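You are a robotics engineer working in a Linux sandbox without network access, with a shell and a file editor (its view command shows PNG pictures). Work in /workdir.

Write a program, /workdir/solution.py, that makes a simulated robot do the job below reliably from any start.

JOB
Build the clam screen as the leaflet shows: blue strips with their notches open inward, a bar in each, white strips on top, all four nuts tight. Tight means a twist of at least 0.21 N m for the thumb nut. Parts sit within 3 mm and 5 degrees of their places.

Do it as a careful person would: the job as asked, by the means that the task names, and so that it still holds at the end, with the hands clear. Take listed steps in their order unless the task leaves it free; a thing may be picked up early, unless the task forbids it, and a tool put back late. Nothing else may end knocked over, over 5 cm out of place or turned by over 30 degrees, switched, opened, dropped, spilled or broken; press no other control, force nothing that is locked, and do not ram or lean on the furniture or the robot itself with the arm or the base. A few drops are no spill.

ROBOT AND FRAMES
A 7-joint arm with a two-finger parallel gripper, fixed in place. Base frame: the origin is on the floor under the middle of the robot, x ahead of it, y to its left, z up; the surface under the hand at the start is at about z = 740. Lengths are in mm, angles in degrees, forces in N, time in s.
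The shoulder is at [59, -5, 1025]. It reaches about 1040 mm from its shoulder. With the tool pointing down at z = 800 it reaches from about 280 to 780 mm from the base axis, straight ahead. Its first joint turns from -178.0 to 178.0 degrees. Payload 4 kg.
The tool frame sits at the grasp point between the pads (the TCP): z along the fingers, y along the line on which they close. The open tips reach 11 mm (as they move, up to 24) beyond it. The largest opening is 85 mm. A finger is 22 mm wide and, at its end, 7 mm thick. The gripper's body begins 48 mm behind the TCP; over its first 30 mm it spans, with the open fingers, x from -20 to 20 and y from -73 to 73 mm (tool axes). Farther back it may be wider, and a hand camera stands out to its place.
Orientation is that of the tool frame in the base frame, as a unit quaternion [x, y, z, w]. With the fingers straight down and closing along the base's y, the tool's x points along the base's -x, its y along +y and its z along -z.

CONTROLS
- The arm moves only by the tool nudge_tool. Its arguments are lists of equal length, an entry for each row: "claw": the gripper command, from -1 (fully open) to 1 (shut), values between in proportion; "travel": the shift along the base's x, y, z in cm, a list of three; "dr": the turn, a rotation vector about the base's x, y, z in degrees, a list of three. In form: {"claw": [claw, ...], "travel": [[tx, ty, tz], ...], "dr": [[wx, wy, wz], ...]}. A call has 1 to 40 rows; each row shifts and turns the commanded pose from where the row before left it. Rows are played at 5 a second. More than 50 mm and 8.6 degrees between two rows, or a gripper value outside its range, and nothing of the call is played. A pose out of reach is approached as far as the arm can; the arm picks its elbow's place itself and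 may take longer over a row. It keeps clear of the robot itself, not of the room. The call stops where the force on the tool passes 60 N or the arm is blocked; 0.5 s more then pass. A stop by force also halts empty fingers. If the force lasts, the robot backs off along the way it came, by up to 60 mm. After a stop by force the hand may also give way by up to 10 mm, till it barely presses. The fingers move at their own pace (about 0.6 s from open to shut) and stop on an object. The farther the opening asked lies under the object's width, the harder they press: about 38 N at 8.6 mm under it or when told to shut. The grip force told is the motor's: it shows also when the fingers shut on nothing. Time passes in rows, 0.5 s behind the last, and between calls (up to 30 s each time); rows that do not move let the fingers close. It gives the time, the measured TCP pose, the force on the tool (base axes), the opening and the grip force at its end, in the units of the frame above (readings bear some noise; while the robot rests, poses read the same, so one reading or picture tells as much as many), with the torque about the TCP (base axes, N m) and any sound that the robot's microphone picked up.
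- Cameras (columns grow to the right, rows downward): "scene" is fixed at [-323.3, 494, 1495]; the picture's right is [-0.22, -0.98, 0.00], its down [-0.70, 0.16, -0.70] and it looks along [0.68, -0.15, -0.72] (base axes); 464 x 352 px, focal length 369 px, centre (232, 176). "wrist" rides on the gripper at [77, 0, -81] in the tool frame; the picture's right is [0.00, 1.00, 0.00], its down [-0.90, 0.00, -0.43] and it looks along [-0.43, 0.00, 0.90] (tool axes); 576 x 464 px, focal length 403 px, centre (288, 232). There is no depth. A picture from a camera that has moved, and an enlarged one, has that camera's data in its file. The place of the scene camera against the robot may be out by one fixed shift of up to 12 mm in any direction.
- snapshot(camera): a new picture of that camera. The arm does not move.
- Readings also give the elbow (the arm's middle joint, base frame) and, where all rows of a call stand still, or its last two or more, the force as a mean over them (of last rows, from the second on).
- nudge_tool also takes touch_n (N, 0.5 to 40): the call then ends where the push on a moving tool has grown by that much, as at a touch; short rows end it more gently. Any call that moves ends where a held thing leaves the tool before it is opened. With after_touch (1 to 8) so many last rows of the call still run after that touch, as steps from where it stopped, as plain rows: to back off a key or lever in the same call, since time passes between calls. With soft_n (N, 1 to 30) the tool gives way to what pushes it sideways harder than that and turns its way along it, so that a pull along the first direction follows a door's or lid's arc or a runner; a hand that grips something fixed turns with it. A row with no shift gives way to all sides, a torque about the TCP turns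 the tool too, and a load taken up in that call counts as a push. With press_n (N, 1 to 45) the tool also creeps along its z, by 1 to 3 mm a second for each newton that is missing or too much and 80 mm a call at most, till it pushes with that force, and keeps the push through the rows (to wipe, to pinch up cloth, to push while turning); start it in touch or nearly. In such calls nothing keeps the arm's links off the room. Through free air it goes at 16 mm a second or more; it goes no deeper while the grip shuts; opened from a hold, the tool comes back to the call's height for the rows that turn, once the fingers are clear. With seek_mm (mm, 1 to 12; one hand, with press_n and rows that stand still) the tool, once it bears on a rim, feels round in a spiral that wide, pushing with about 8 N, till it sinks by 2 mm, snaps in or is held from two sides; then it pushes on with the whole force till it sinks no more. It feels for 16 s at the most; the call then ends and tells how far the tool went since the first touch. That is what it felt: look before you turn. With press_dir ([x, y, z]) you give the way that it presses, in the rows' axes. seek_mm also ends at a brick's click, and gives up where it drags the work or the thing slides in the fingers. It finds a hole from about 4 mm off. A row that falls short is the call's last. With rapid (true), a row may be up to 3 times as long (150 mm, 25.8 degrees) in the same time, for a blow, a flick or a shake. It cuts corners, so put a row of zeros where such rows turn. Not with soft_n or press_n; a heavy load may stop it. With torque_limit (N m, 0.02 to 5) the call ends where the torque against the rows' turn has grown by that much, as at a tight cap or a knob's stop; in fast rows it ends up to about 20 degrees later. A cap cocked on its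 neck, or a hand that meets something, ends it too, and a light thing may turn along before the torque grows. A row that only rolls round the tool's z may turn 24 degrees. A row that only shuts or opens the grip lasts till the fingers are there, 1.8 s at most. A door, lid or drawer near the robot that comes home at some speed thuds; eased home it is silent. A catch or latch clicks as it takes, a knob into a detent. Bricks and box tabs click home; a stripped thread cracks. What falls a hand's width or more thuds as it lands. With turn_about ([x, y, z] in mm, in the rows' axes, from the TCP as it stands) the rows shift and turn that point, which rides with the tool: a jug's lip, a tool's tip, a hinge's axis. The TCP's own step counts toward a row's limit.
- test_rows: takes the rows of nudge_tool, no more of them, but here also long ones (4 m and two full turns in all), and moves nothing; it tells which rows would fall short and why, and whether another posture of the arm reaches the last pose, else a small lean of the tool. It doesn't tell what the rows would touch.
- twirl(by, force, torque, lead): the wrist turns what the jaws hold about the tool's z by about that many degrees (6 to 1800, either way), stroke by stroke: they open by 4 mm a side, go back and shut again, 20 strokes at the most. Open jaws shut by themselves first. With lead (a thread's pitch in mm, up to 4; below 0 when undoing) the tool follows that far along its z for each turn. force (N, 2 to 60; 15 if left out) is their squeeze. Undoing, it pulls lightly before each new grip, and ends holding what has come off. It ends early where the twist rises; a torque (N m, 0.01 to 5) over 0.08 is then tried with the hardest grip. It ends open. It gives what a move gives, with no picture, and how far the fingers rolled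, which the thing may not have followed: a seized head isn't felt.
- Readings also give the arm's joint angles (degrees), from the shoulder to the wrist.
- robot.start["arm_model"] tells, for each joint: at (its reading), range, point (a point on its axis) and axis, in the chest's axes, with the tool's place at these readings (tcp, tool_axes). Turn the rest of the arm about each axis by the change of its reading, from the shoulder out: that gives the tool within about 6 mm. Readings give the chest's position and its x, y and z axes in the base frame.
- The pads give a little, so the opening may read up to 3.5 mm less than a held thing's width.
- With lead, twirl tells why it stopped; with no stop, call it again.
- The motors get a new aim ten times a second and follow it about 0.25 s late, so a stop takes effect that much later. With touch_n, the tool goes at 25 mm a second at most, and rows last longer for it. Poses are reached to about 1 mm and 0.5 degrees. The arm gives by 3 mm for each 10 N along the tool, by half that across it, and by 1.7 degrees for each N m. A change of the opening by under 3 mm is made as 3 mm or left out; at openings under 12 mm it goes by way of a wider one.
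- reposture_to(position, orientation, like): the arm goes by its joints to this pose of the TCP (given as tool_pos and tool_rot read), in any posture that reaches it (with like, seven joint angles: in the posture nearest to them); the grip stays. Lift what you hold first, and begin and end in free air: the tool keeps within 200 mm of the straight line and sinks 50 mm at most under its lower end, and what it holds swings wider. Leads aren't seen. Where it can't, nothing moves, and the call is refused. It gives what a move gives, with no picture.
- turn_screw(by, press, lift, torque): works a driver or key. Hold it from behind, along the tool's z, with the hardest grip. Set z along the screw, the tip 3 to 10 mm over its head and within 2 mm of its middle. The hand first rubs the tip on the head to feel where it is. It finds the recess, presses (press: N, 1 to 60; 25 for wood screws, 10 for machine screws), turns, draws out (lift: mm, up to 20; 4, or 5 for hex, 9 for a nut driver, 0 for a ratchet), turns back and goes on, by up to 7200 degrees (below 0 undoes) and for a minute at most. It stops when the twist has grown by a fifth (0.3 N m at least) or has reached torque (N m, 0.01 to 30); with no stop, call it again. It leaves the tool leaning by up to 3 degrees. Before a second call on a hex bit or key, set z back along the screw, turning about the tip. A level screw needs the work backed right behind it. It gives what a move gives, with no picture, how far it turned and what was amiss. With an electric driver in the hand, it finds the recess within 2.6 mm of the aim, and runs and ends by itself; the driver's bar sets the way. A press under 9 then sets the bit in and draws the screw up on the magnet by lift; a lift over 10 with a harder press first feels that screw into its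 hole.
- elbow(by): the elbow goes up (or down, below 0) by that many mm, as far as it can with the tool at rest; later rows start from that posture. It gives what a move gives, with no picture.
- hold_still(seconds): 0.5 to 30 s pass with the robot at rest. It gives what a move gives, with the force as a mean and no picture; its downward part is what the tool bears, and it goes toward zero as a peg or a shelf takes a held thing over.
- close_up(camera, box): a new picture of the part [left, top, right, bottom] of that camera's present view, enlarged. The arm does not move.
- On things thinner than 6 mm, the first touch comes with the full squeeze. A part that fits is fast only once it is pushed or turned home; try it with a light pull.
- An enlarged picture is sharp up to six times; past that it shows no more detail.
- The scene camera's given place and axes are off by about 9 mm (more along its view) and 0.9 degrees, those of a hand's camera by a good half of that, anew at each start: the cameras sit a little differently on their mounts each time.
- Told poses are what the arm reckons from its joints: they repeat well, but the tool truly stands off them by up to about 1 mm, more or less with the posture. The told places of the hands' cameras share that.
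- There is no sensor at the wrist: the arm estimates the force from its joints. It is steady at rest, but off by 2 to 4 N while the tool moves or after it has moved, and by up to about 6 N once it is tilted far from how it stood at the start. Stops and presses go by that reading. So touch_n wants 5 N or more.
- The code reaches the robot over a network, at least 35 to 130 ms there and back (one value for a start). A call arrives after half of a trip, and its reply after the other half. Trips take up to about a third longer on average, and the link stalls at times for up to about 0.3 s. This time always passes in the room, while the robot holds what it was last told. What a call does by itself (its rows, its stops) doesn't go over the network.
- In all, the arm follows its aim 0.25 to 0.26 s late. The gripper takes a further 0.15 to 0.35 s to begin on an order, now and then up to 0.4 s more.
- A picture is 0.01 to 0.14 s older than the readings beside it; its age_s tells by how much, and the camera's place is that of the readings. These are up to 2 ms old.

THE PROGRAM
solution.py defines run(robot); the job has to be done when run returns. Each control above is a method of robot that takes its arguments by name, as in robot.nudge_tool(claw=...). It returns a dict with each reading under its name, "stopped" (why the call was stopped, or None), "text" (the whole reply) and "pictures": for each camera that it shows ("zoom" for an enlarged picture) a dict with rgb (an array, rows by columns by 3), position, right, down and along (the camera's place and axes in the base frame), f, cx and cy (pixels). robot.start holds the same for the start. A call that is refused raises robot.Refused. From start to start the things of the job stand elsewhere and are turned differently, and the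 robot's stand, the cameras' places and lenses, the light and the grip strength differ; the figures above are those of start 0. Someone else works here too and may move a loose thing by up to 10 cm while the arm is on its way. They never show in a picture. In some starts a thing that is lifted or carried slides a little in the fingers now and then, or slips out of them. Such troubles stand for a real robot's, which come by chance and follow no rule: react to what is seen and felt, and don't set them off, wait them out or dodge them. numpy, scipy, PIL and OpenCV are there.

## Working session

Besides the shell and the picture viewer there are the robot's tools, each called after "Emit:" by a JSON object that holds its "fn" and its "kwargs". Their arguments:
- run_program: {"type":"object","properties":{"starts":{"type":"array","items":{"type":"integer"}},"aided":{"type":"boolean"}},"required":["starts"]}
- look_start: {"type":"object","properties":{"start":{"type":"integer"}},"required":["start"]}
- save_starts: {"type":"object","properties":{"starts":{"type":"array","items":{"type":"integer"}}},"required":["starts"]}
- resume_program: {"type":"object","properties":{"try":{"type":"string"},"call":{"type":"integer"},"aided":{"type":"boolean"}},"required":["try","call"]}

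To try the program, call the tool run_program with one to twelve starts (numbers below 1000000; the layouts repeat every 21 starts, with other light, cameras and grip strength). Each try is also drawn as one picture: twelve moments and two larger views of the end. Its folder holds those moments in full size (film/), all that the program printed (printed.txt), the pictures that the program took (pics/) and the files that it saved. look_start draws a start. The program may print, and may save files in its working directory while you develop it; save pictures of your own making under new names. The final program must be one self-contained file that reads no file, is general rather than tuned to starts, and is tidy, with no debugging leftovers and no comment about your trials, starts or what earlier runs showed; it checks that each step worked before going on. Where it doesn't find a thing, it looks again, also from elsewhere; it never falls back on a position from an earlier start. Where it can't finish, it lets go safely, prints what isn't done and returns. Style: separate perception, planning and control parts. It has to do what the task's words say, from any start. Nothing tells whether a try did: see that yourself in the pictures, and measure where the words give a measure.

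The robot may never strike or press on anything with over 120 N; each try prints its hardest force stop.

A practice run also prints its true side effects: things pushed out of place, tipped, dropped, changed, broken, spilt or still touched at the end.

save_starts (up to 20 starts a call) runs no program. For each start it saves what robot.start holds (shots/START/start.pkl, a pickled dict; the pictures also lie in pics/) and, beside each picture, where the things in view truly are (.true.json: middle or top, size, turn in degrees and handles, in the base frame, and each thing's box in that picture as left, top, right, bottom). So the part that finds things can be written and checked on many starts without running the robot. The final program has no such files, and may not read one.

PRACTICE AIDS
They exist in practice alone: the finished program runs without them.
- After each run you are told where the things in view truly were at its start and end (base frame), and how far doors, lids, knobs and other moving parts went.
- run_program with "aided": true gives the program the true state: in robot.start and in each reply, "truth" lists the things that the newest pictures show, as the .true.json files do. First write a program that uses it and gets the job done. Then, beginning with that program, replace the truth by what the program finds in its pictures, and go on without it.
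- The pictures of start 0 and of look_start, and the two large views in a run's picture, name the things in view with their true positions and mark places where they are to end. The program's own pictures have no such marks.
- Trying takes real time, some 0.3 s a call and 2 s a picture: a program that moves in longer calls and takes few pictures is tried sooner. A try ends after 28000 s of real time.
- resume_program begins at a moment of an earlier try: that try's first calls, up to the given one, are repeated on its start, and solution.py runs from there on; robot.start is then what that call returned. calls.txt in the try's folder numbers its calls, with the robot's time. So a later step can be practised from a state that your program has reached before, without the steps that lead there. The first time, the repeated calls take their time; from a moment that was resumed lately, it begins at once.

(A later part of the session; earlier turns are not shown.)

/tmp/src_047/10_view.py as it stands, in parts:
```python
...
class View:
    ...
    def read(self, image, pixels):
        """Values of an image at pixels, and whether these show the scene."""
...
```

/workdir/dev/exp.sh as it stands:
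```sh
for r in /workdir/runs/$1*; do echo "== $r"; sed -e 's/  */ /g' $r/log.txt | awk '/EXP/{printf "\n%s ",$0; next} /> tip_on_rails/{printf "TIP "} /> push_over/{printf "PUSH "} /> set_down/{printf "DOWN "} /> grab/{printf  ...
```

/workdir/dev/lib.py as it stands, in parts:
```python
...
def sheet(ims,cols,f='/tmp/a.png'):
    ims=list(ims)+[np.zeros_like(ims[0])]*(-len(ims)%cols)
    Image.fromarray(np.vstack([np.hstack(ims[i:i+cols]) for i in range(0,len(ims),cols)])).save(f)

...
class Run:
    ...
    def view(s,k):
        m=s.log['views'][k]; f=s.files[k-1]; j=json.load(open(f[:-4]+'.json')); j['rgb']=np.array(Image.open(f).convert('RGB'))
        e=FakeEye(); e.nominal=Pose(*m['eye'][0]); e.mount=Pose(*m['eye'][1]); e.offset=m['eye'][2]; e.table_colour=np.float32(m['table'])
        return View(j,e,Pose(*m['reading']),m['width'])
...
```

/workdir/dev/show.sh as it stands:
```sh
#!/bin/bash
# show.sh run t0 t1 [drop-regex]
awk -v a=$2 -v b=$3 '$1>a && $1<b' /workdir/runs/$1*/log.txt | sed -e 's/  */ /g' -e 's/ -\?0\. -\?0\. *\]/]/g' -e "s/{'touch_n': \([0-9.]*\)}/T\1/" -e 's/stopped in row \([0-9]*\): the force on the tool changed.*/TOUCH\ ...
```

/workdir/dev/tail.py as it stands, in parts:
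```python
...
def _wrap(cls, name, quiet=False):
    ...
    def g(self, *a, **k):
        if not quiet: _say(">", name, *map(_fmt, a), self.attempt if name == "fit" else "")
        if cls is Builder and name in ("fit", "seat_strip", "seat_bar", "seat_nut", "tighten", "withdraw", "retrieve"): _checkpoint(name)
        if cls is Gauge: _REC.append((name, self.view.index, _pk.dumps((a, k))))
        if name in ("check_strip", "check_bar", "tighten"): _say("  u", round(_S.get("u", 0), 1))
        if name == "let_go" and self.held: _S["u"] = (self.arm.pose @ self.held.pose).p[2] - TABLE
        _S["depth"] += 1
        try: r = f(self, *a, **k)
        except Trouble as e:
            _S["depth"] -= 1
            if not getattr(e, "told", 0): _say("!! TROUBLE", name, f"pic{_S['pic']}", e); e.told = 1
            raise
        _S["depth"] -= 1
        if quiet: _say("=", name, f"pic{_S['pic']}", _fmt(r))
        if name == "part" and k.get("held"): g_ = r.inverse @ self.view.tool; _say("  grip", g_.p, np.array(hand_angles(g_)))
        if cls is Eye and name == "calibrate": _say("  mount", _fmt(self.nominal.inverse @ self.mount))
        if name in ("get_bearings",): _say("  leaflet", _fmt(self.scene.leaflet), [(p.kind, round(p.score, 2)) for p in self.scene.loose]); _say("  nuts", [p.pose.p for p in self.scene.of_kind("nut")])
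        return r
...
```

```bash
cd /workdir && dev/exp.sh 047 | sed -e 's/\[ [0-9.]* c[0-9]* !! TROUBLE [a-z_]* pic[0-9]* test drop\]//' -e 's/ c[0-9]* EXP drop//' -e 's/!! TROUBLE//g' -e 's/wall-\?1 //g' | cut -c1-300
```

```text
== /workdir/runs/047_start134

 127.2 blue 6  wall0 GRAB TIP GRAB TIP GRAB DOWN SEAT 
 354.4 blue 4  SEAT 
 438.7 bar 7  GRAB DOWN [ 515.7 c298  line_up pic68 the part slipped out of the fingers] SEAT 
 581.2 bar 5  GRAB DOWN SEAT 
 677.4 bar 3  SEAT 
 746.0 bar 6  GRAB DOWN SEAT 
 853.7 bar 5  GRAB DOWN SEAT 
 962.2 bar 6  [ 998.8 c613  line_up pic139 the part slipped out of the fingers] SEAT 
 1069.8 bar 4  GRAB DOWN SEAT 
 1178.1 bar 7  GRAB DOWN SEAT 
 1316.0 white 5  SEAT 
 1388.6 white 3  SEAT 
 1496.6 nut 6  NUT GRAB [ 1524.3 c949  grab pic218 missed the fallen nut part] NUT GRAB [ 1554.0 c967  grab pic223 missed the fallen nut part] NUT GRAB DOWN SEAT 
 1665.9 nut 5  SEAT 
 1725.1 nut 6  NUT GRAB DOWN SEAT 
 1826.8 nut 4  [ 1916.7 c1225  find pic289 a nut part lies askew] NUT GRAB DOWN NUT GRAB [ 2007.0 c1265  grab pic298 missed the fallen nut part] NUT GRAB [ 2036.2 c1283  grab pic303 missed the fallen nut part] NUT GRAB [ 2065.3 c1301  grab pic308 missed the fallen nut part] NUT GRAB [ 2095.7 c1319  
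== /workdir/runs/047_start136

 108.1 blue 6  [ 110.5 c69  frame pic20 the frame is not where it was] GRAB DOWN SEAT 
 247.3 blue 4  SEAT 
 326.1 bar 7  SEAT 
 393.2 bar 5  SEAT 
 471.9 bar 3  SEAT 
 540.4 bar 6  GRAB DOWN SEAT 
 640.3 bar 5  GRAB DOWN SEAT 
 742.6 bar 6  GRAB DOWN SEAT [ 923.3 c582  find pic147 a bar part lies askew] [ 1047.2 c657  find pic172 a bar part lies askew] GRAB [ 1114.1 c674  grab pic176 missed the fallen bar part] GRAB [ 1149.5 c691  grab pic180 missed the fallen bar part] GRAB DOWN GRAB DOWN GRAB DOWN [ 1382.0 c832  find pi
== /workdir/runs/047_start137

 104.7 blue 6  GRAB DOWN SEAT 
 218.1 blue 4  SEAT 
 305.1 bar 7  GRAB DOWN SEAT 
 419.8 bar 5  [ 449.2 c273  grasp pic68 found no way to take the bar] SEAT 
 483.0 bar 3  GRAB DOWN SEAT 
 579.2 bar 6  GRAB [ 616.7 c378  grab pic91 missed the fallen bar part] SEAT 
 691.7 bar 5  GRAB DOWN SEAT [ 796.5 c489  close_on pic116 missed the bar part] 
 819.4 bar 6  GRAB DOWN SEAT [ 907.1 c556  grasp pic131 found no way to take the bar] [ 997.6 c626  find pic154 a bar part lies askew] GRAB DOWN GRAB DOWN [ 1206.6 c741  find pic185 a bar part lies askew] GRAB DOWN GRAB DOWN GRAB DOWN GRAB DOWN GRAB DOWN GRAB DOWN GRAB DOWN GRAB DOWN [ 1547.1 c898  
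== /workdir/runs/047_start138

 110.0 blue 6  wall0 GRAB TIP GRAB DOWN SEAT 
 285.6 blue 4  SEAT 
 386.3 bar 7  GRAB DOWN SEAT 
 480.5 bar 5  SEAT 
 542.7 bar 3  SEAT 
 603.1 bar 6  [ 623.6 c386  grasp pic93 found no way to take the bar] GRAB DOWN SEAT 
 722.1 bar 5  GRAB [ 752.3 c457  grab pic107 missed the fallen bar part] GRAB DOWN SEAT 
 859.5 bar 6  GRAB DOWN SEAT 
 952.1 bar 4  SEAT [ 1097.9 c692  find pic167 a bar part lies askew] GRAB DOWN 
 1206.9 bar 7  GRAB DOWN SEAT 
 1318.2 white 5  SEAT 
 1404.6 white 3  SEAT 
 1490.8 nut 6  NUT GRAB DOWN NUT GRAB DOWN SEAT 
 1638.3 nut 5  NUT GRAB DOWN NUT GRAB DOWN SEAT 
 1799.7 nut 6  NUT GRAB DOWN NUT GRAB DOWN NUT GRAB DOWN SEAT [ 2047.8 c1280  find pic308 a nut part lies askew] NUT GRAB [ 2104.2 c1299  grab pic313 missed the fallen nut part] NUT GRAB [ 2139.2 c1319  grab pic318 missed the fallen nut part] [ 2144.2 c1323  frame pic319 the frame is not where it wa
```

```bash
cd /workdir; W=170 dev/show.sh 047_start134 1812 1835 | head -14; W=190 dev/show.sh 047_start134 1905 1985 'nudge\|repos' | head -14; echo; W=190 dev/show.sh 047_start138 1940 2110 'nudge\|repos\|underside\|grip\|> hover\|= frame' | head -34
```

```text
 1813.5 . nudge 14 [227.4, 285.7, 951.6] F [1.1, 1.2, 0.1] w 85.1 
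 1815.4 . repos 0 {'position': [227.28646679436144, 286.12559904276293, 951.3844504364969], 'like': [73.55142985145793, 11.008015202714297, 0.0, 115.58362235185763, -17.8
 1815.4 > close_on pick[-1.98 0. 26.35][-0. 7. 0.] o44 
 1818.7 . nudge 9 [277.0, 267.1, 792.1] F [0.4, 1.4, 0.1] w 44.5 
 1818.7 = part pic264 [278.52 264.86 740. -60.]
 1820.5 . nudge 5 T8.0 [277.4, 266.2, 766.3] F [0.5, 1.1, -0.4] w 44.5 
 1822.2 . nudge 1 [277.4, 266.2, 766.5] F [0.5, 1.1, -0.5] w 27.2 
 1823.7 . nudge 5 [277.4, 267.3, 790.5] F [1.2, 1.0, -2.1] w 27.2 
 1825.4 . nudge 5 [295.4, 328.2, 844.7] F [1.6, 1.0, 0.4] w 41.2 {'heard': 'thud, thud'} 
 1826.8 . nudge 1 [295.3, 328.2, 844.8] F [1.6, 0.9, 0.4] w 0.0 {'heard': 'thud'} 
 1826.8 EXP drop nut 4
 1826.8 !! TROUBLE fit pic264 test drop
 1830.3 . nudge 14 [351.6, 461.8, 1076.6] F [0.8, 1.2, -0.5] w 84.8 
 1830.3 = frame pic265 [388.14 504.11 740. 145.56]
 1916.7 !! TROUBLE find pic289 a nut part lies askew
 1945.4 = frame pic290 [387.65 504.07 740. 145.58]
 1945.4 > retrieve 
 1961.9 = nut_lie [291, 292, 293, 294] [-76.87 747.6 745.46] [-75.17 745.9 746.5 ] tilt 0 0
 1961.9 = lying_flat pic294 None
 1961.9 > right_nut nut[-75.17 745.9 738. 0.]w0 
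 1961.9 = righting_grasp pic294 [[-74.29 742.62 765.74 105. -15. 180. ],44,15]
 1961.9 > grab nut[-75.17 745.9 738. 0.]w0 [-74.29 742.62 765.74 105. -15. 180. ] 44 
 1975.6 > set_down [387.65 504.07 740. 145.58] 
 1975.6 = free_spot pic294 [220. 670. 740. 75.]

 1941.0 > fetch nut[-143. 85. 51.5 0.]w0 
 1943.1 > close_on pick[ 0. 0. 27.57][-0.] o44 
 1946.2 = part pic285 [499.84 440.13 740. 30.]
 1950.8 > line_up 
 1954.5 = part pic286 [444.14 113.48 809.24 20.21 -0.14 -0.05]
 1954.5 > seat_nut 
 1961.6 > fetch nut[143. -85. 51.5 0.]w0 
 1961.6 > survey 5 
 1992.2 > survey 14 
 2047.8 !! TROUBLE find pic308 a nut part lies askew
 2077.6 > retrieve 
 2088.9 = nut_lie [310, 311, 312, 313] [247.05 445.28 767.56] [252.85 433.7 747.56] tilt 48 180
 2088.9 = lying_flat pic313 None
 2088.9 > right_nut nut[259.16 433.7 741.88 180. 48.01 0. ]w0 
 2088.9 = righting_grasp pic313 [[248.89 433.7 765.22 180. 10. 180. ],44,35]
 2088.9 > grab nut[259.16 433.7 741.88 180. 48.01 0. ]w0 [248.89 433.7 765.22 180. 10. 180. ] 44 
 2104.2 !! TROUBLE grab pic313 missed the fallen nut part
```

```bash
cd /workdir && cat > /tmp/q.py <<'E'
exec(open('/workdir/dev/lib.py').read())
a=Run('047_start136'); b=Run('047_start137')
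sheet([a.view(k).rgb.astype(np.uint8) for k in (173,175)]+[b.view(k).rgb.astype(np.uint8) for k in (131,155)],2)
E
python /tmp/q.py; W=200 dev/show.sh 047_start136 800 1200 'nudge\|repos\|underside\|grip\|> hover\|= frame' | head -30
```

```text
 809.3 = triangulate [(117, 0.84), (118, 0.85), (119, 0.87)] bar[598.43 231.43 740.46 30.38]w0 [5.46 5.46] truth [(1, [598.0, 231.0, 745.0], -60.0)]
 809.3 = lying_flat pic119 bar[595.19 235.16 740. 30.38]w0
 814.3 > fetch bar[46.5 0. 25. 90.]w0 
 817.3 > close_on pick[25.97 0. 23.7 ][-0.] o24 
 820.8 = part pic122 [598.22 230.04 740. 30.12]
 825.2 > line_up 
 828.5 = part pic123 [375.88 424.6 810.04 44.35 -0.05 0.08]
 828.5 > seat_bar 
 833.0 > check_bar bar[46.5 0. 25. 90.]w0 
 833.0 u 25.1
 836.2 = wall_beyond pic124 4.25
 836.2 > fetch bar[77.5 0. 25. 90.]w0 
 838.6 > survey 5 
 867.4 > survey 14 
 923.3 !! TROUBLE find pic147 a bar part lies askew
 956.0 > retrieve 
 963.7 > fetch bar[77.5 0. 25. 90.]w0 
 963.7 > survey 5 
 991.2 > survey 14 
 1047.2 !! TROUBLE find pic172 a bar part lies askew
 1079.8 > retrieve 
 1102.1 = triangulate [(174, 0.65), (175, 0.66), (176, 0.7)] bar[307.2 566.45 762.47 52.92 -6.62 0. ]w0 [16.89 37.99] truth [(7, [300.0, 566.0, 745.0], -35.0)]
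 1102.1 = lying_flat pic176 None
 1102.1 > lay_out bar[307.2 566.45 762.47 52.92 -6.62 0. ]w0 
 1102.1 > grab bar[307.2 566.45 762.47 52.92 -6.62 0. ]w0 [305.67 564.43 784.29 52.92 -6.62 180. ] 24 
 1114.1 !! TROUBLE grab pic176 missed the fallen bar part
 1118.3 > retrieve 
 1137.5 = triangulate [(178, 0.59), (179, 0.68), (180, 0.69)] bar[307.2 562.86 761.66 52.35 -6.96 -0. ]w0 [15.54 37.7 ] truth [(8, [300.0, 566.0, 745.0], -35.0)]
 1137.5 = lying_flat pic180 None
 1137.5 > lay_out bar[307.2 562.86 761.66 52.35 -6.96 -0. ]w0 
```

View /tmp/a.png

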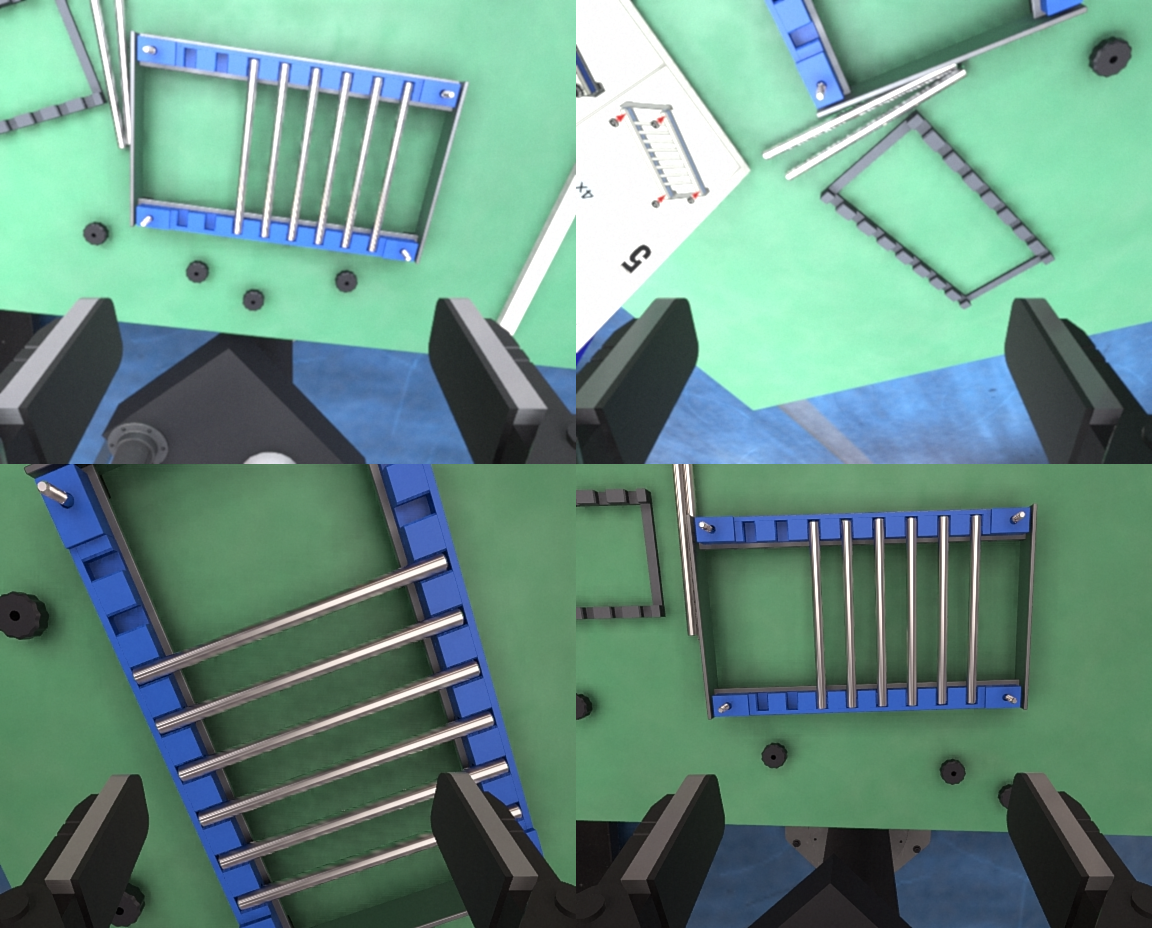

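```bash
cd /workdir && ls && wc -l src/*.py && cat mk.sh && cat src/00_head.py
```

```text
__pycache__
dev
log.txt
mk.sh
pics
runs
shots
solution.py
src
start0
   249 src/00_head.py
   303 src/10_view.py
   468 src/20_gauge.py
   493 src/30_plan.py
   125 src/40_arm.py
   572 src/50_build.py
  2210 total
#!/bin/bash
# mk.sh [final | extra files...]
cd /workdir
if [ "$1" = final ]; then cat src/*.py > solution.py; else cat src/*.py dev/tail.py "$@" > solution.py; fi
python3 -m py_compile solution.py && wc -l solution.py
"""Builds the clam screen: blue strips, eight bars, white strips, four thumb nuts.

The parts are dimensions, geometry, perception (Chart, Gauge, Eye), planning
(Planner), control (Arm) and the job itself (Builder). Lengths are in mm and
angles in degrees. A part's own x runs along it, its z points up, and its
origin is the middle of its underside.
"""
import contextlib
import copy
import itertools
from dataclasses import dataclass
from functools import cached_property

import cv2
import numpy as np
from scipy.optimize import minimize
from scipy.spatial import ConvexHull
from scipy.spatial.transform import Rotation

# ---------------------------------------------------------------- dimensions

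TABLE = 740.0

FRAME_HALF = (166.0, 100.0)
RAIL_INNER, RAIL_TOP = 70.0, 20.0
PLATE_INNER, PLATE_TOP = 162.0, 34.0
STUD_X, STUD_Y = 143.0, 85.0
STUD_SHOULDER, STUD_TOP = 41.0, 57.5

SIZE = {
    "blue": (316.0, 22.0, 15.2),
    "white": (316.0, 22.0, 10.0),
    "bar": (183.0, 10.0, 10.0),
    "nut": (28.0, 28.0, 17.0),
}
COUNT = {"blue": 2, "bar": 8, "white": 2, "nut": 4}
SEAT = {"blue": 20.0, "bar": 25.0, "white": 35.2, "nut": 45.2}
STRIP_HOLE, NUT_HOLE = 3.65, 3.2
TOOTH_TOP, TEETH_END = 13.0, 122.0
NOTCHES = (np.arange(8) - 3.5) * 31.0
RACK_LIFT, RACK_RAIL = 5.0, 56.0
NUT_ENTRY, THREAD = 6.0, 1.0
HUB, WHEEL = (8.3, 0.0, 5.0), (12.8, 5.0, 16.5)  # the nut's two discs: radius, underside, top
LEAFLET_HALF, LEAFLET_DEPTH, LEAFLET_TOP = 215.0, 157.0, 267.0

FULL_OPENING = 85.0
UP = np.array([0.0, 0.0, 1.0])


class Trouble(Exception):
    """A step did not work out; looking again and retrying may mend it."""


class Slip(Trouble):
    """The held part has left the fingers."""


class Shortfall(Trouble):
    """The arm didn't get to the pose that it was sent to."""


class DeadEnd(Exception):
    """There is no point in trying again."""


# ------------------------------------------------------------------ geometry

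def wrap(angle, period=360.0):
    return (angle + period / 2) % period - period / 2


def unit(heading):
    a = np.radians(heading)
    return np.stack([np.cos(a), np.sin(a), np.zeros_like(a)], -1)


def bearing(vector):
    return float(np.degrees(np.arctan2(vector[1], vector[0])))


def span(a, b):
    """Level distance between two points."""
    return float(np.hypot(a[0] - b[0], a[1] - b[1]))


def euler(axes, *angles):
    return Rotation.from_euler(axes, angles if len(angles) > 1 else angles[0],
                               degrees=True).as_matrix()


def lattice(xs, ys, zs):
    """All points with these coordinates, as rows."""
    axes = np.meshgrid(xs, ys, zs, indexing="ij")
    return np.stack(axes, -1).reshape(-1, 3).astype(float)


def plan_grid(xs, ys, z):
    """Points on a level, as an array of one row for each x."""
    return lattice(xs, ys, z).reshape(len(xs), len(ys), 3)


def nut_outline():
    """Points on the edges of the nut's hub and wheel."""
    spokes = unit(np.arange(0.0, 360.0, 15.0))
    return np.vstack([radius * spokes + z * UP for radius, *heights in (HUB, WHEEL) for z in heights])


class Pose:
    """A rigid placement; calling it maps its own points to the outer frame."""

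    def __init__(self, p=(0, 0, 0), R=np.eye(3)):
        self.p = np.array(p, float)
        self.R = np.array(R, float)

    @staticmethod
    def level(x=0.0, y=0.0, z=0.0, heading=0.0):
        return Pose((x, y, z), euler("z", heading))

    @staticmethod
    def step(six):
        """From a shift and a rotation vector."""
        return Pose(six[:3], Rotation.from_rotvec(six[3:], degrees=True).as_matrix())

    def __call__(self, points):
        return np.asarray(points, float) @ self.R.T + self.p

    def __matmul__(self, other):
        return Pose(self(other.p), self.R @ other.R)

    @property
    def inverse(self):
        return Pose(-self.p @ self.R, self.R.T)

    @property
    def heading(self):
        return bearing(self.R[:, 0])

    @property
    def tilt(self):
        return float(np.degrees(np.arccos(np.clip(self.R[2, 2], -1, 1))))

    def moved(self, shift):
        return Pose(self.p + shift, self.R)

    def at_height(self, z):
        return Pose((self.p[0], self.p[1], z), self.R)

    def turn_to(self, other):
        return Rotation.from_matrix(other.R @ self.R.T).as_rotvec(degrees=True)

    def toward(self, other, share):
        turn = Rotation.from_rotvec(share * self.turn_to(other), degrees=True)
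        return Pose(self.p + share * (other.p - self.p), turn.as_matrix() @ self.R)


@dataclass
class Box:
    pose: Pose
    low: tuple
    high: tuple

    def distances(self, points):
        """How far each point lies outside it; negative within."""
        local = self.pose.inverse(points)
        gap = np.maximum(self.low - local, local - self.high)
        return np.linalg.norm(np.maximum(gap, 0), axis=-1) + np.minimum(gap.max(-1), 0)

    def distance(self, points):
        return float(self.distances(points).min())

    def outline(self, margin=0.0, count=9):
        """Points along its four edges in x, with a margin on all sides but the lower."""
        (x0, y0, z0), (x1, y1, z1) = np.subtract(self.low, (margin, margin, 0)), np.add(self.high, margin)
        return self.pose(lattice(np.linspace(x0, x1, count), (y0, y1), (z0, z1)))


def frame_area(frame, margin=0.0):
    x, y = np.add(FRAME_HALF, margin)
    return Box(frame, (-x, -y, -50), (x, y, 50))


def end_plates(frame):
    return [Box(frame @ Pose.level(heading=heading), (PLATE_INNER, -FRAME_HALF[1], 0), (*FRAME_HALF, PLATE_TOP))
            for heading in (0, 180)]


def bare_steel(frame):
    """The parts of the frame that the strips leave in sight."""
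    return end_plates(frame) + [
        Box(frame @ Pose.level(heading=heading), (-FRAME_HALF[0], y, 0), (FRAME_HALF[0], y + 3, RAIL_TOP))
        for heading in (0, 180) for y in (RAIL_INNER, FRAME_HALF[1] - 3)]


@dataclass(eq=False)
class Part:
    """A loose, held or fitted part; wall is the closed side of a blue strip in its own y."""
    kind: str
    pose: Pose
    wall: int = 0
    score: float = 1.0

    def at(self, pose):
        return Part(self.kind, pose, self.wall, self.score)

    def within(self, outer):
        return self.at(outer @ self.pose)

    def turned(self, angle):
        """The same part, described with its x pointing another way."""
        wall = self.wall if angle == 0 else -self.wall
        return Part(self.kind, self.pose @ Pose.level(heading=angle), wall, self.score)

    def on_table(self):
        """The same part, lying level on the table below."""
        return self.at(Pose.level(*self.pose.p[:2], TABLE, self.pose.heading))

    @property
    def overturned(self):
        """Whether it is a blue strip that, looked at closely, doesn't show its notches from above."""
        return self.kind == "blue" and not self.wall

    @property
    def box(self):
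        length, width, height = SIZE[self.kind]
        return Box(self.pose, (-length / 2, -width / 2, 0), (length / 2, width / 2, height))

    @property
    def axis(self):
        """The two ends of the line through its middle."""
        length, _, height = SIZE[self.kind]
        return self.pose(lattice((-length / 2, length / 2), 0, height / 2))

    def outline(self, margin=0.0, count=9):
        return self.box.outline(margin, count)


FINGERS_DOWN = np.diag([1.0, -1.0, -1.0])


def hand_pose(p, heading, pitch=0.0, roll=0.0):
    """The tool pointing down, camera toward heading; pitch swings the fingers that way."""
    return Pose(p, euler("ZXY", heading, roll, -pitch) @ FINGERS_DOWN)


def hand_angles(pose):
    heading, roll, pitch = Rotation.from_matrix(pose.R @ FINGERS_DOWN).as_euler("ZXY", degrees=True)
    return heading, -pitch, roll
```

```bash
cd /workdir && cat src/10_view.py
```

```text
# ---------------------------------------------------------------- perception

def fingertip(opening):
    """How far the fingers reach beyond the TCP."""
    return float(np.interp(opening, (0, 30, 55, FULL_OPENING), (23, 22, 18, 10)))


def ramp(value, low, high):
    return np.clip((value - low) / (high - low), 0, 1)


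def told_pose(picture):
    axes = np.c_[picture["right"], picture["down"], picture["along"]]
    return Pose(picture["position"], Rotation.from_matrix(axes).as_matrix())


class View:
    """A wrist picture, the hand's pose when it was taken, and what hides the table in it."""

    def __init__(self, picture, eye, reading, opening):
        self.rgb = picture["rgb"].astype(np.float32)
        self.focal = picture["f"]
        self.middle = np.array([picture["cx"], picture["cy"]]) - 0.5
        self.eye, self.told, self.reading = eye, told_pose(picture), reading
        self.clear = np.zeros(self.rgb.shape[:2], np.uint8)
        self.clear[3:-3, 3:-3] = 1
        self._hide_fingers(opening)

    @property
    def tool(self):
        return self.told.moved(-self.eye.offset) @ self.eye.nominal.inverse

    @property
    def camera(self):
        return self.tool @ self.eye.mount

    def project(self, points, camera=None):
        local = (camera or self.camera).inverse(points)
        return self.middle + self.focal * local[..., :2] / np.maximum(local[..., 2:], 5.0)

    def cast(self, pixels, z):
        """Where the rays of these pixels meet the level z, at most 1.2 m from the camera."""
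        flat = (np.asarray(pixels, float) - self.middle) / self.focal
        camera = self.camera
        rays = np.concatenate([flat, np.ones_like(flat[..., :1])], -1) @ camera.R.T
        return camera.p + rays * np.minimum((camera.p[2] - z) / np.maximum(-rays[..., 2:], 1e-3), 1200)

    def without(self, things):
        """The same view with these parts or boxes blanked out."""
        view = copy.copy(self)
        view.clear = self.clear.copy()
        for thing in things:
            outline = thing.outline(1.0)
            for k in range(0, len(outline) - 4, 4):
                view._hide(outline[k:k + 8])
        return view

    def shows(self, points):
        return bool(self.read(self.clear, self.project(points))[1].all())

    def _hide(self, points):
        if self.camera.inverse(points)[:, 2].min() > 10:
            hull = cv2.convexHull(self.project(points).round().astype(np.int32))
            cv2.fillConvexPoly(self.clear, hull, 0)

    def _hide_fingers(self, opening):
        slack, tip, inner = 2.0, fingertip(opening), opening / 2
        for side in (-1, 1):
            joints = ((11, inner + 8, tip), (11, inner + 22, tip - 22), (20, inner + 45, tip - 62))
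            self._hide(self.tool(np.vstack([
                lattice((-x - slack, x + slack), (side * (inner - slack), side * (y + slack)), z + slack)
                for x, y, z in joints])))

    def read(self, image, pixels):
        """Values of an image at pixels, and whether these show the scene."""
        pixels = np.asarray(pixels, np.float32)
        grid = pixels if pixels.ndim == 3 else pixels.reshape(1, -1, 2)
        values = cv2.remap(image, grid, None, cv2.INTER_LINEAR, borderMode=cv2.BORDER_REPLICATE)
        seen = cv2.remap(self.clear, grid, None, cv2.INTER_NEAREST) > 0
        shape = pixels.shape[:-1]
        return values.reshape(shape + image.shape[2:]), seen.reshape(shape)

    @cached_property
    def table_colour(self):
        pixels = self.rgb[::4, ::4].reshape(-1, 3)
        green = pixels[:, 1] > np.maximum(1.15 * pixels[:, 0], pixels[:, 2] + 4) + 4
        if green.mean() > 0.03:
            self.eye.table_colour = np.percentile(pixels[green], 60, axis=0)
        return self.eye.table_colour

    @cached_property
    def tones(self):
        """Contrast images, about 1 on the named colour and 0 on its usual background.

        In bright light colours are cut off at 255, which makes them paler; the hues allow for that.
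        """
        smooth, table = cv2.GaussianBlur(self.rgb, (0, 0), 0.7), self.table_colour
        red, green, blue = cv2.split(smooth)
        light = (red + green + blue + 30) / (table.sum() + 30)
        greenness, blueness = smooth @ GREENNESS, (blue - (red + green) / 2) / (0.8 * table[1])
        palest = max(np.minimum(1.15 * table, 255) @ GREENNESS, 15)
        green_hue = np.maximum(greenness / (table @ GREENNESS) / light, greenness / palest * ramp(green, 240, 252))
        blue_hue = np.maximum(blueness / np.minimum(light, 1.1),
                              (green - red) / 80 * ramp(blue, 235, 250) * ramp(green, 254, 246))
        return {
            "steel": -greenness / (table @ GREENNESS),
            "blue": blueness,
            "white": (red - table[0]) / min(0.8 * table[1], 255 - table[0]),
            "grey": ramp(green_hue, 0.8, 0.15) * ramp(blue_hue, 0.65, 0.3),
            "brass": ramp((red - blue) / (red + green + blue + 30), 0.13, 0.24) * (red > green),
            "green hue": green_hue,
            "blue hue": blue_hue,
            "light": light,
        }

    @cached_property
    def classes(self):
        """How far each pixel belongs to each of CLASSES."""
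        tones = self.tones
        light, grey = tones["light"], tones["grey"] * (1 - tones["brass"])
        white = min(1.35, 760 / (self.table_colour.sum() + 30))
        return cv2.merge([ramp(tones["green hue"], 0.15, 0.8), ramp(tones["blue hue"], 0.3, 0.55), grey,
                          grey * ramp(light, white - 0.3, white), grey * ramp(light, 0.95, 0.7), tones["brass"]])


GREENNESS = np.array([-0.5, 1.0, -0.5], np.float32)
CLASSES = ("green", "blue", "grey", "white", "dark", "brass")
LAYERS = CLASSES + ("off table",)


@dataclass
class Template:
    """How a thing looks from above: patches (colour mix, x0, x1, y0, y1) on a level; the first mix is its own."""
    level: float
    period: float
    cell: float
    patches: list
    enough: float = 0.7  # the least score that counts
    inset: float = 0.0   # how far inside the table's edge its middle has to be


def mirrored(mix, *boxes):
    """Patches and their mirror images in both axes."""
    images = {(*sorted((sx * x0, sx * x1)), *sorted((sy * y0, sy * y1)))
              for x0, x1, y0, y1 in boxes for sx in (-1, 1) for sy in (-1, 1)}
    return [(mix, *box) for box in sorted(images)]


def ground(*others):
    """The table, what lies beyond its edge, or less surely these other colours."""
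    return {"green": 1.0, "off table": 0.85, **dict.fromkeys(others, 0.6)}


def strip_template(kind, level, *others):
    return Template(level, 180, 3, mirrored({kind: 1.0}, (0, 135, -9, 9), (135, 156, -9, 9))
                    + mirrored(ground(*others), (0, 150, 14, 21), (161, 171, -9, 9)))


GREY, SOLID, DARK = {"grey": 1.0}, {"grey": 1.0, "blue": 1.0}, {"dark": 1.0}
TEMPLATES = {
    "blue": strip_template("blue", 10, "grey"),
    "white": strip_template("white", 8, "blue", "dark"),
    "bar": Template(12, 180, 2, mirrored(GREY, (0, 45, -3, 3), (72, 90, -3, 3))
                    + mirrored(ground("blue"), (70, 92, 5, 13), (93, 103, -4, 4))),
    "nut": Template(12, 0, 2, mirrored(DARK, (0, 10, 0, 10))
                    + mirrored(ground("blue", "white"), (16, 23, -6, 6), (-6, 6, 16, 23), (11, 18, 11, 18))),
    "frame": Template(20, 180, 4, mirrored(SOLID, (0, 120, 73, 97), (120, 140, 73, 97), (140, 160, 73, 97))
                      + mirrored(ground(), (0, 144, 48, 64), (120, 144, -48, 48))
                      + mirrored(ground("white"), (0, 150, 104, 116))
                      + mirrored(ground("white", "blue"), (172, 184, -96, 96)), inset=75),
    "leaflet": Template(0, 360, 6, [({"white": 1.0}, 2, 14, y, y + 105) for y in range(-210, 210, 105)]
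                        + [(GREY, 14, 80, -200, 200), (ground("dark"), -12, -2, -200, 200),
                           (ground(), -6, 8, 220, 240), (ground(), -6, 8, -240, -220)]),
}


def fallen_template(kind, mix, others, half_width, slack):
    """A part that may lie on anything, and at any height: its colour, with others all round."""
    length, _, height = SIZE[kind]
    end = length / 2
    return Template(height / 2, 180, 2, mirrored(mix, (0, end / 2, -half_width, half_width),
                                                 (end / 2, end - slack, -half_width, half_width))
                    + mirrored(others, (0, end - slack, half_width, half_width + 6),
                               (end + slack, end + slack + 10, -half_width, half_width)), 0.56)


ANYTHING = dict.fromkeys(("green", "blue", "grey", "off table"), 1.0)
FALLEN = {
    "blue": fallen_template("blue", {"blue": 1.0}, {**ANYTHING, "blue": 0.0}, 12, 7),
    "white": fallen_template("white", {"white": 1.0}, {**ANYTHING, "white": -1.0}, 11.5, 7),
    "bar": fallen_template("bar", GREY, {**ANYTHING, "grey": 0.0}, 4.2, 4),
    "nut": Template(8.5, 0, 2, mirrored({**DARK, "brass": 1.0}, (0, 10, 0, 10))
                    + mirrored({**ANYTHING, "dark": -1.0}, (15, 21, -6, 6), (-6, 6, 15, 21), (11, 17, 11, 17)), 0.6),
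}


def likeness(fits):
    """One score from the fits of all patches; the worst of them counts extra."""
    return 0.6 * np.mean(fits, 0) + 0.4 * np.min(fits, 0)


def same_place(kind, a, b):
    x, y, _ = np.abs(b.inverse(a.p))
    return (x < SIZE[kind][0] / 2 + 8 and y < SIZE[kind][1] / 2 + 10) if kind in SIZE else x + y < 200


class Chart:
    """Finds things in a view by laying templates over it, seen from above.

    Given inset (how far inside the table's edge places lie), it looks for things on the table only, and
    what lies beyond the edge counts as background whatever its colour.
    """

    UNSEEN = 0.45

    def __init__(self, view, inset=None, templates=TEMPLATES):
        self.view, self.inset, self.templates = view, inset, templates

    def colours(self, points):
        """The colour classes at these places, and whether they are in sight."""
        return self.view.read(self.view.classes, self.view.project(points))

    def _fits(self, points, mixes):
        classes, seen = self.colours(points)
        weights = np.array([[mix.get(name, 0.0) for name in LAYERS] for mix in mixes], np.float32)
        fits = classes @ weights[:, :-1].T
        if self.inset and weights[:, -1].any():
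            fits = np.maximum(fits, (self.inset(points) < 0)[..., None] * weights[:, -1])
        return np.where(seen[..., None], np.clip(fits, 0, 1), np.float32(self.UNSEEN))

    def find(self, kind, near=None, within=150.0, lift=0.0):
        """(score, pose) of each thing of this kind, best first; lift is its height off the table."""
        template = self.templates[kind]
        z = TABLE + template.level + lift
        if near is None:
            rows, columns = self.view.clear.shape
            outline = self.view.cast(lattice((0, columns), (0, rows), 0)[:, :2], z)
            near = outline.mean(0)
            within = min(600.0, max(span(corner, near) for corner in outline) * 0.8)
        found = []
        for pose in self._peaks(template, near, within, z):
            if all(not same_place(kind, pose, other) for _, other in found):
                score, pose = self.polish(kind, pose.at_height(TABLE + lift))
                if score > template.enough and all(not same_place(kind, pose, other) for _, other in found):
                    found.append((score, pose))
        return sorted(found, key=lambda item: -item[0])

    def share(self, name, points):
        """How much of these places has the named colour."""
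        classes, seen = self.colours(points)
        return float(classes[seen, CLASSES.index(name)].mean()) if seen.any() else 0.0

    def _peaks(self, template, middle, within, z):
        mixes = [patch[0] for patch in template.patches]
        distinct = [mix for k, mix in enumerate(mixes) if mix not in mixes[:k]]
        boxes = np.rint(np.array([patch[1:] for patch in template.patches]) / template.cell).astype(int)
        rim, half = np.abs(boxes).max() + 1, int(within / template.cell)
        steps = np.arange(-half - rim, half + rim + 1) * template.cell
        size, count = len(steps), 2 * half + 1
        chart = self._fits(plan_grid(middle[0] + steps, middle[1] + steps, z), distinct)
        layers = [np.ascontiguousarray(chart[..., k]) for k in range(len(distinct))]
        peaks = []
        for heading in np.arange(0, max(template.period, 1), 3.0):
            turn = cv2.getRotationMatrix2D(((size - 1) / 2,) * 2, -heading, 1.0)
            sums = [cv2.integral(cv2.warpAffine(layer, turn, (size, size)), sdepth=cv2.CV_32F) for layer in layers]
            fits = []
            for mix, (x0, x1, y0, y1) in zip(mixes, boxes + rim):
                s = sums[distinct.index(mix)]
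                strips = s[x1:x1 + count] - s[x0:x0 + count]
                fits.append((strips[:, y1:y1 + count] - strips[:, y0:y0 + count]) / np.float32((x1 - x0) * (y1 - y0)))
            score = likeness(fits)
            best = (score > template.enough - 0.08) & (score >= cv2.dilate(score, np.ones((9, 9), np.uint8)))
            axes = Pose.level(middle[0], middle[1], z, heading)
            places = axes((np.argwhere(best) - half - 0.5) * template.cell @ np.eye(2, 3))
            keep = self.inset(places) > template.inset if self.inset else slice(None)
            peaks += [(value, Pose(place, axes.R)) for value, place in zip(score[best][keep], places[keep])]
        return [pose for _, pose in sorted(peaks, key=lambda peak: -peak[0])[:80]]

    def polish(self, kind, pose):
        """The best fit of the template close to this pose, and its score; 0 if the thing itself is mostly hidden."""
        template = self.templates[kind]
        samples = [lattice(np.linspace(x0, x1, int(min((x1 - x0) / 1.5, 16)) + 2),
                           np.linspace(y0, y1, int(min((y1 - y0) / 1.5, 16)) + 2), template.level)
                   for _, x0, x1, y0, y1 in template.patches]
        owner = np.repeat(np.arange(len(samples)), [len(s) for s in samples])
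        points, mixes = np.vstack(samples), [patch[0] for patch in template.patches]

        def fits(at):
            values = self._fits(at(points), mixes)[np.arange(len(owner)), owner]
            return np.bincount(owner, values) / np.bincount(owner)

        moves = [(1, 0, 0), (0, 1, 0), (0, 0, 0.5)][:3 if template.period else 2]
        best = fits(pose).mean()
        for scale in (2.0, 2.0, 1.0, 1.0, 0.5, 0.25):
            for (x, y, turn), way in itertools.product(moves, (scale, -scale)):
                trial = pose @ Pose.level(x * way, y * way, 0, turn * way)
                value = fits(trial).mean()
                if value > best:
                    best, pose = value, trial
        in_sight = self.colours(pose(points[[mixes[k] == mixes[0] for k in owner]]))[1].mean()
        return float(likeness(fits(pose)) * (in_sight > 0.35)), pose
```

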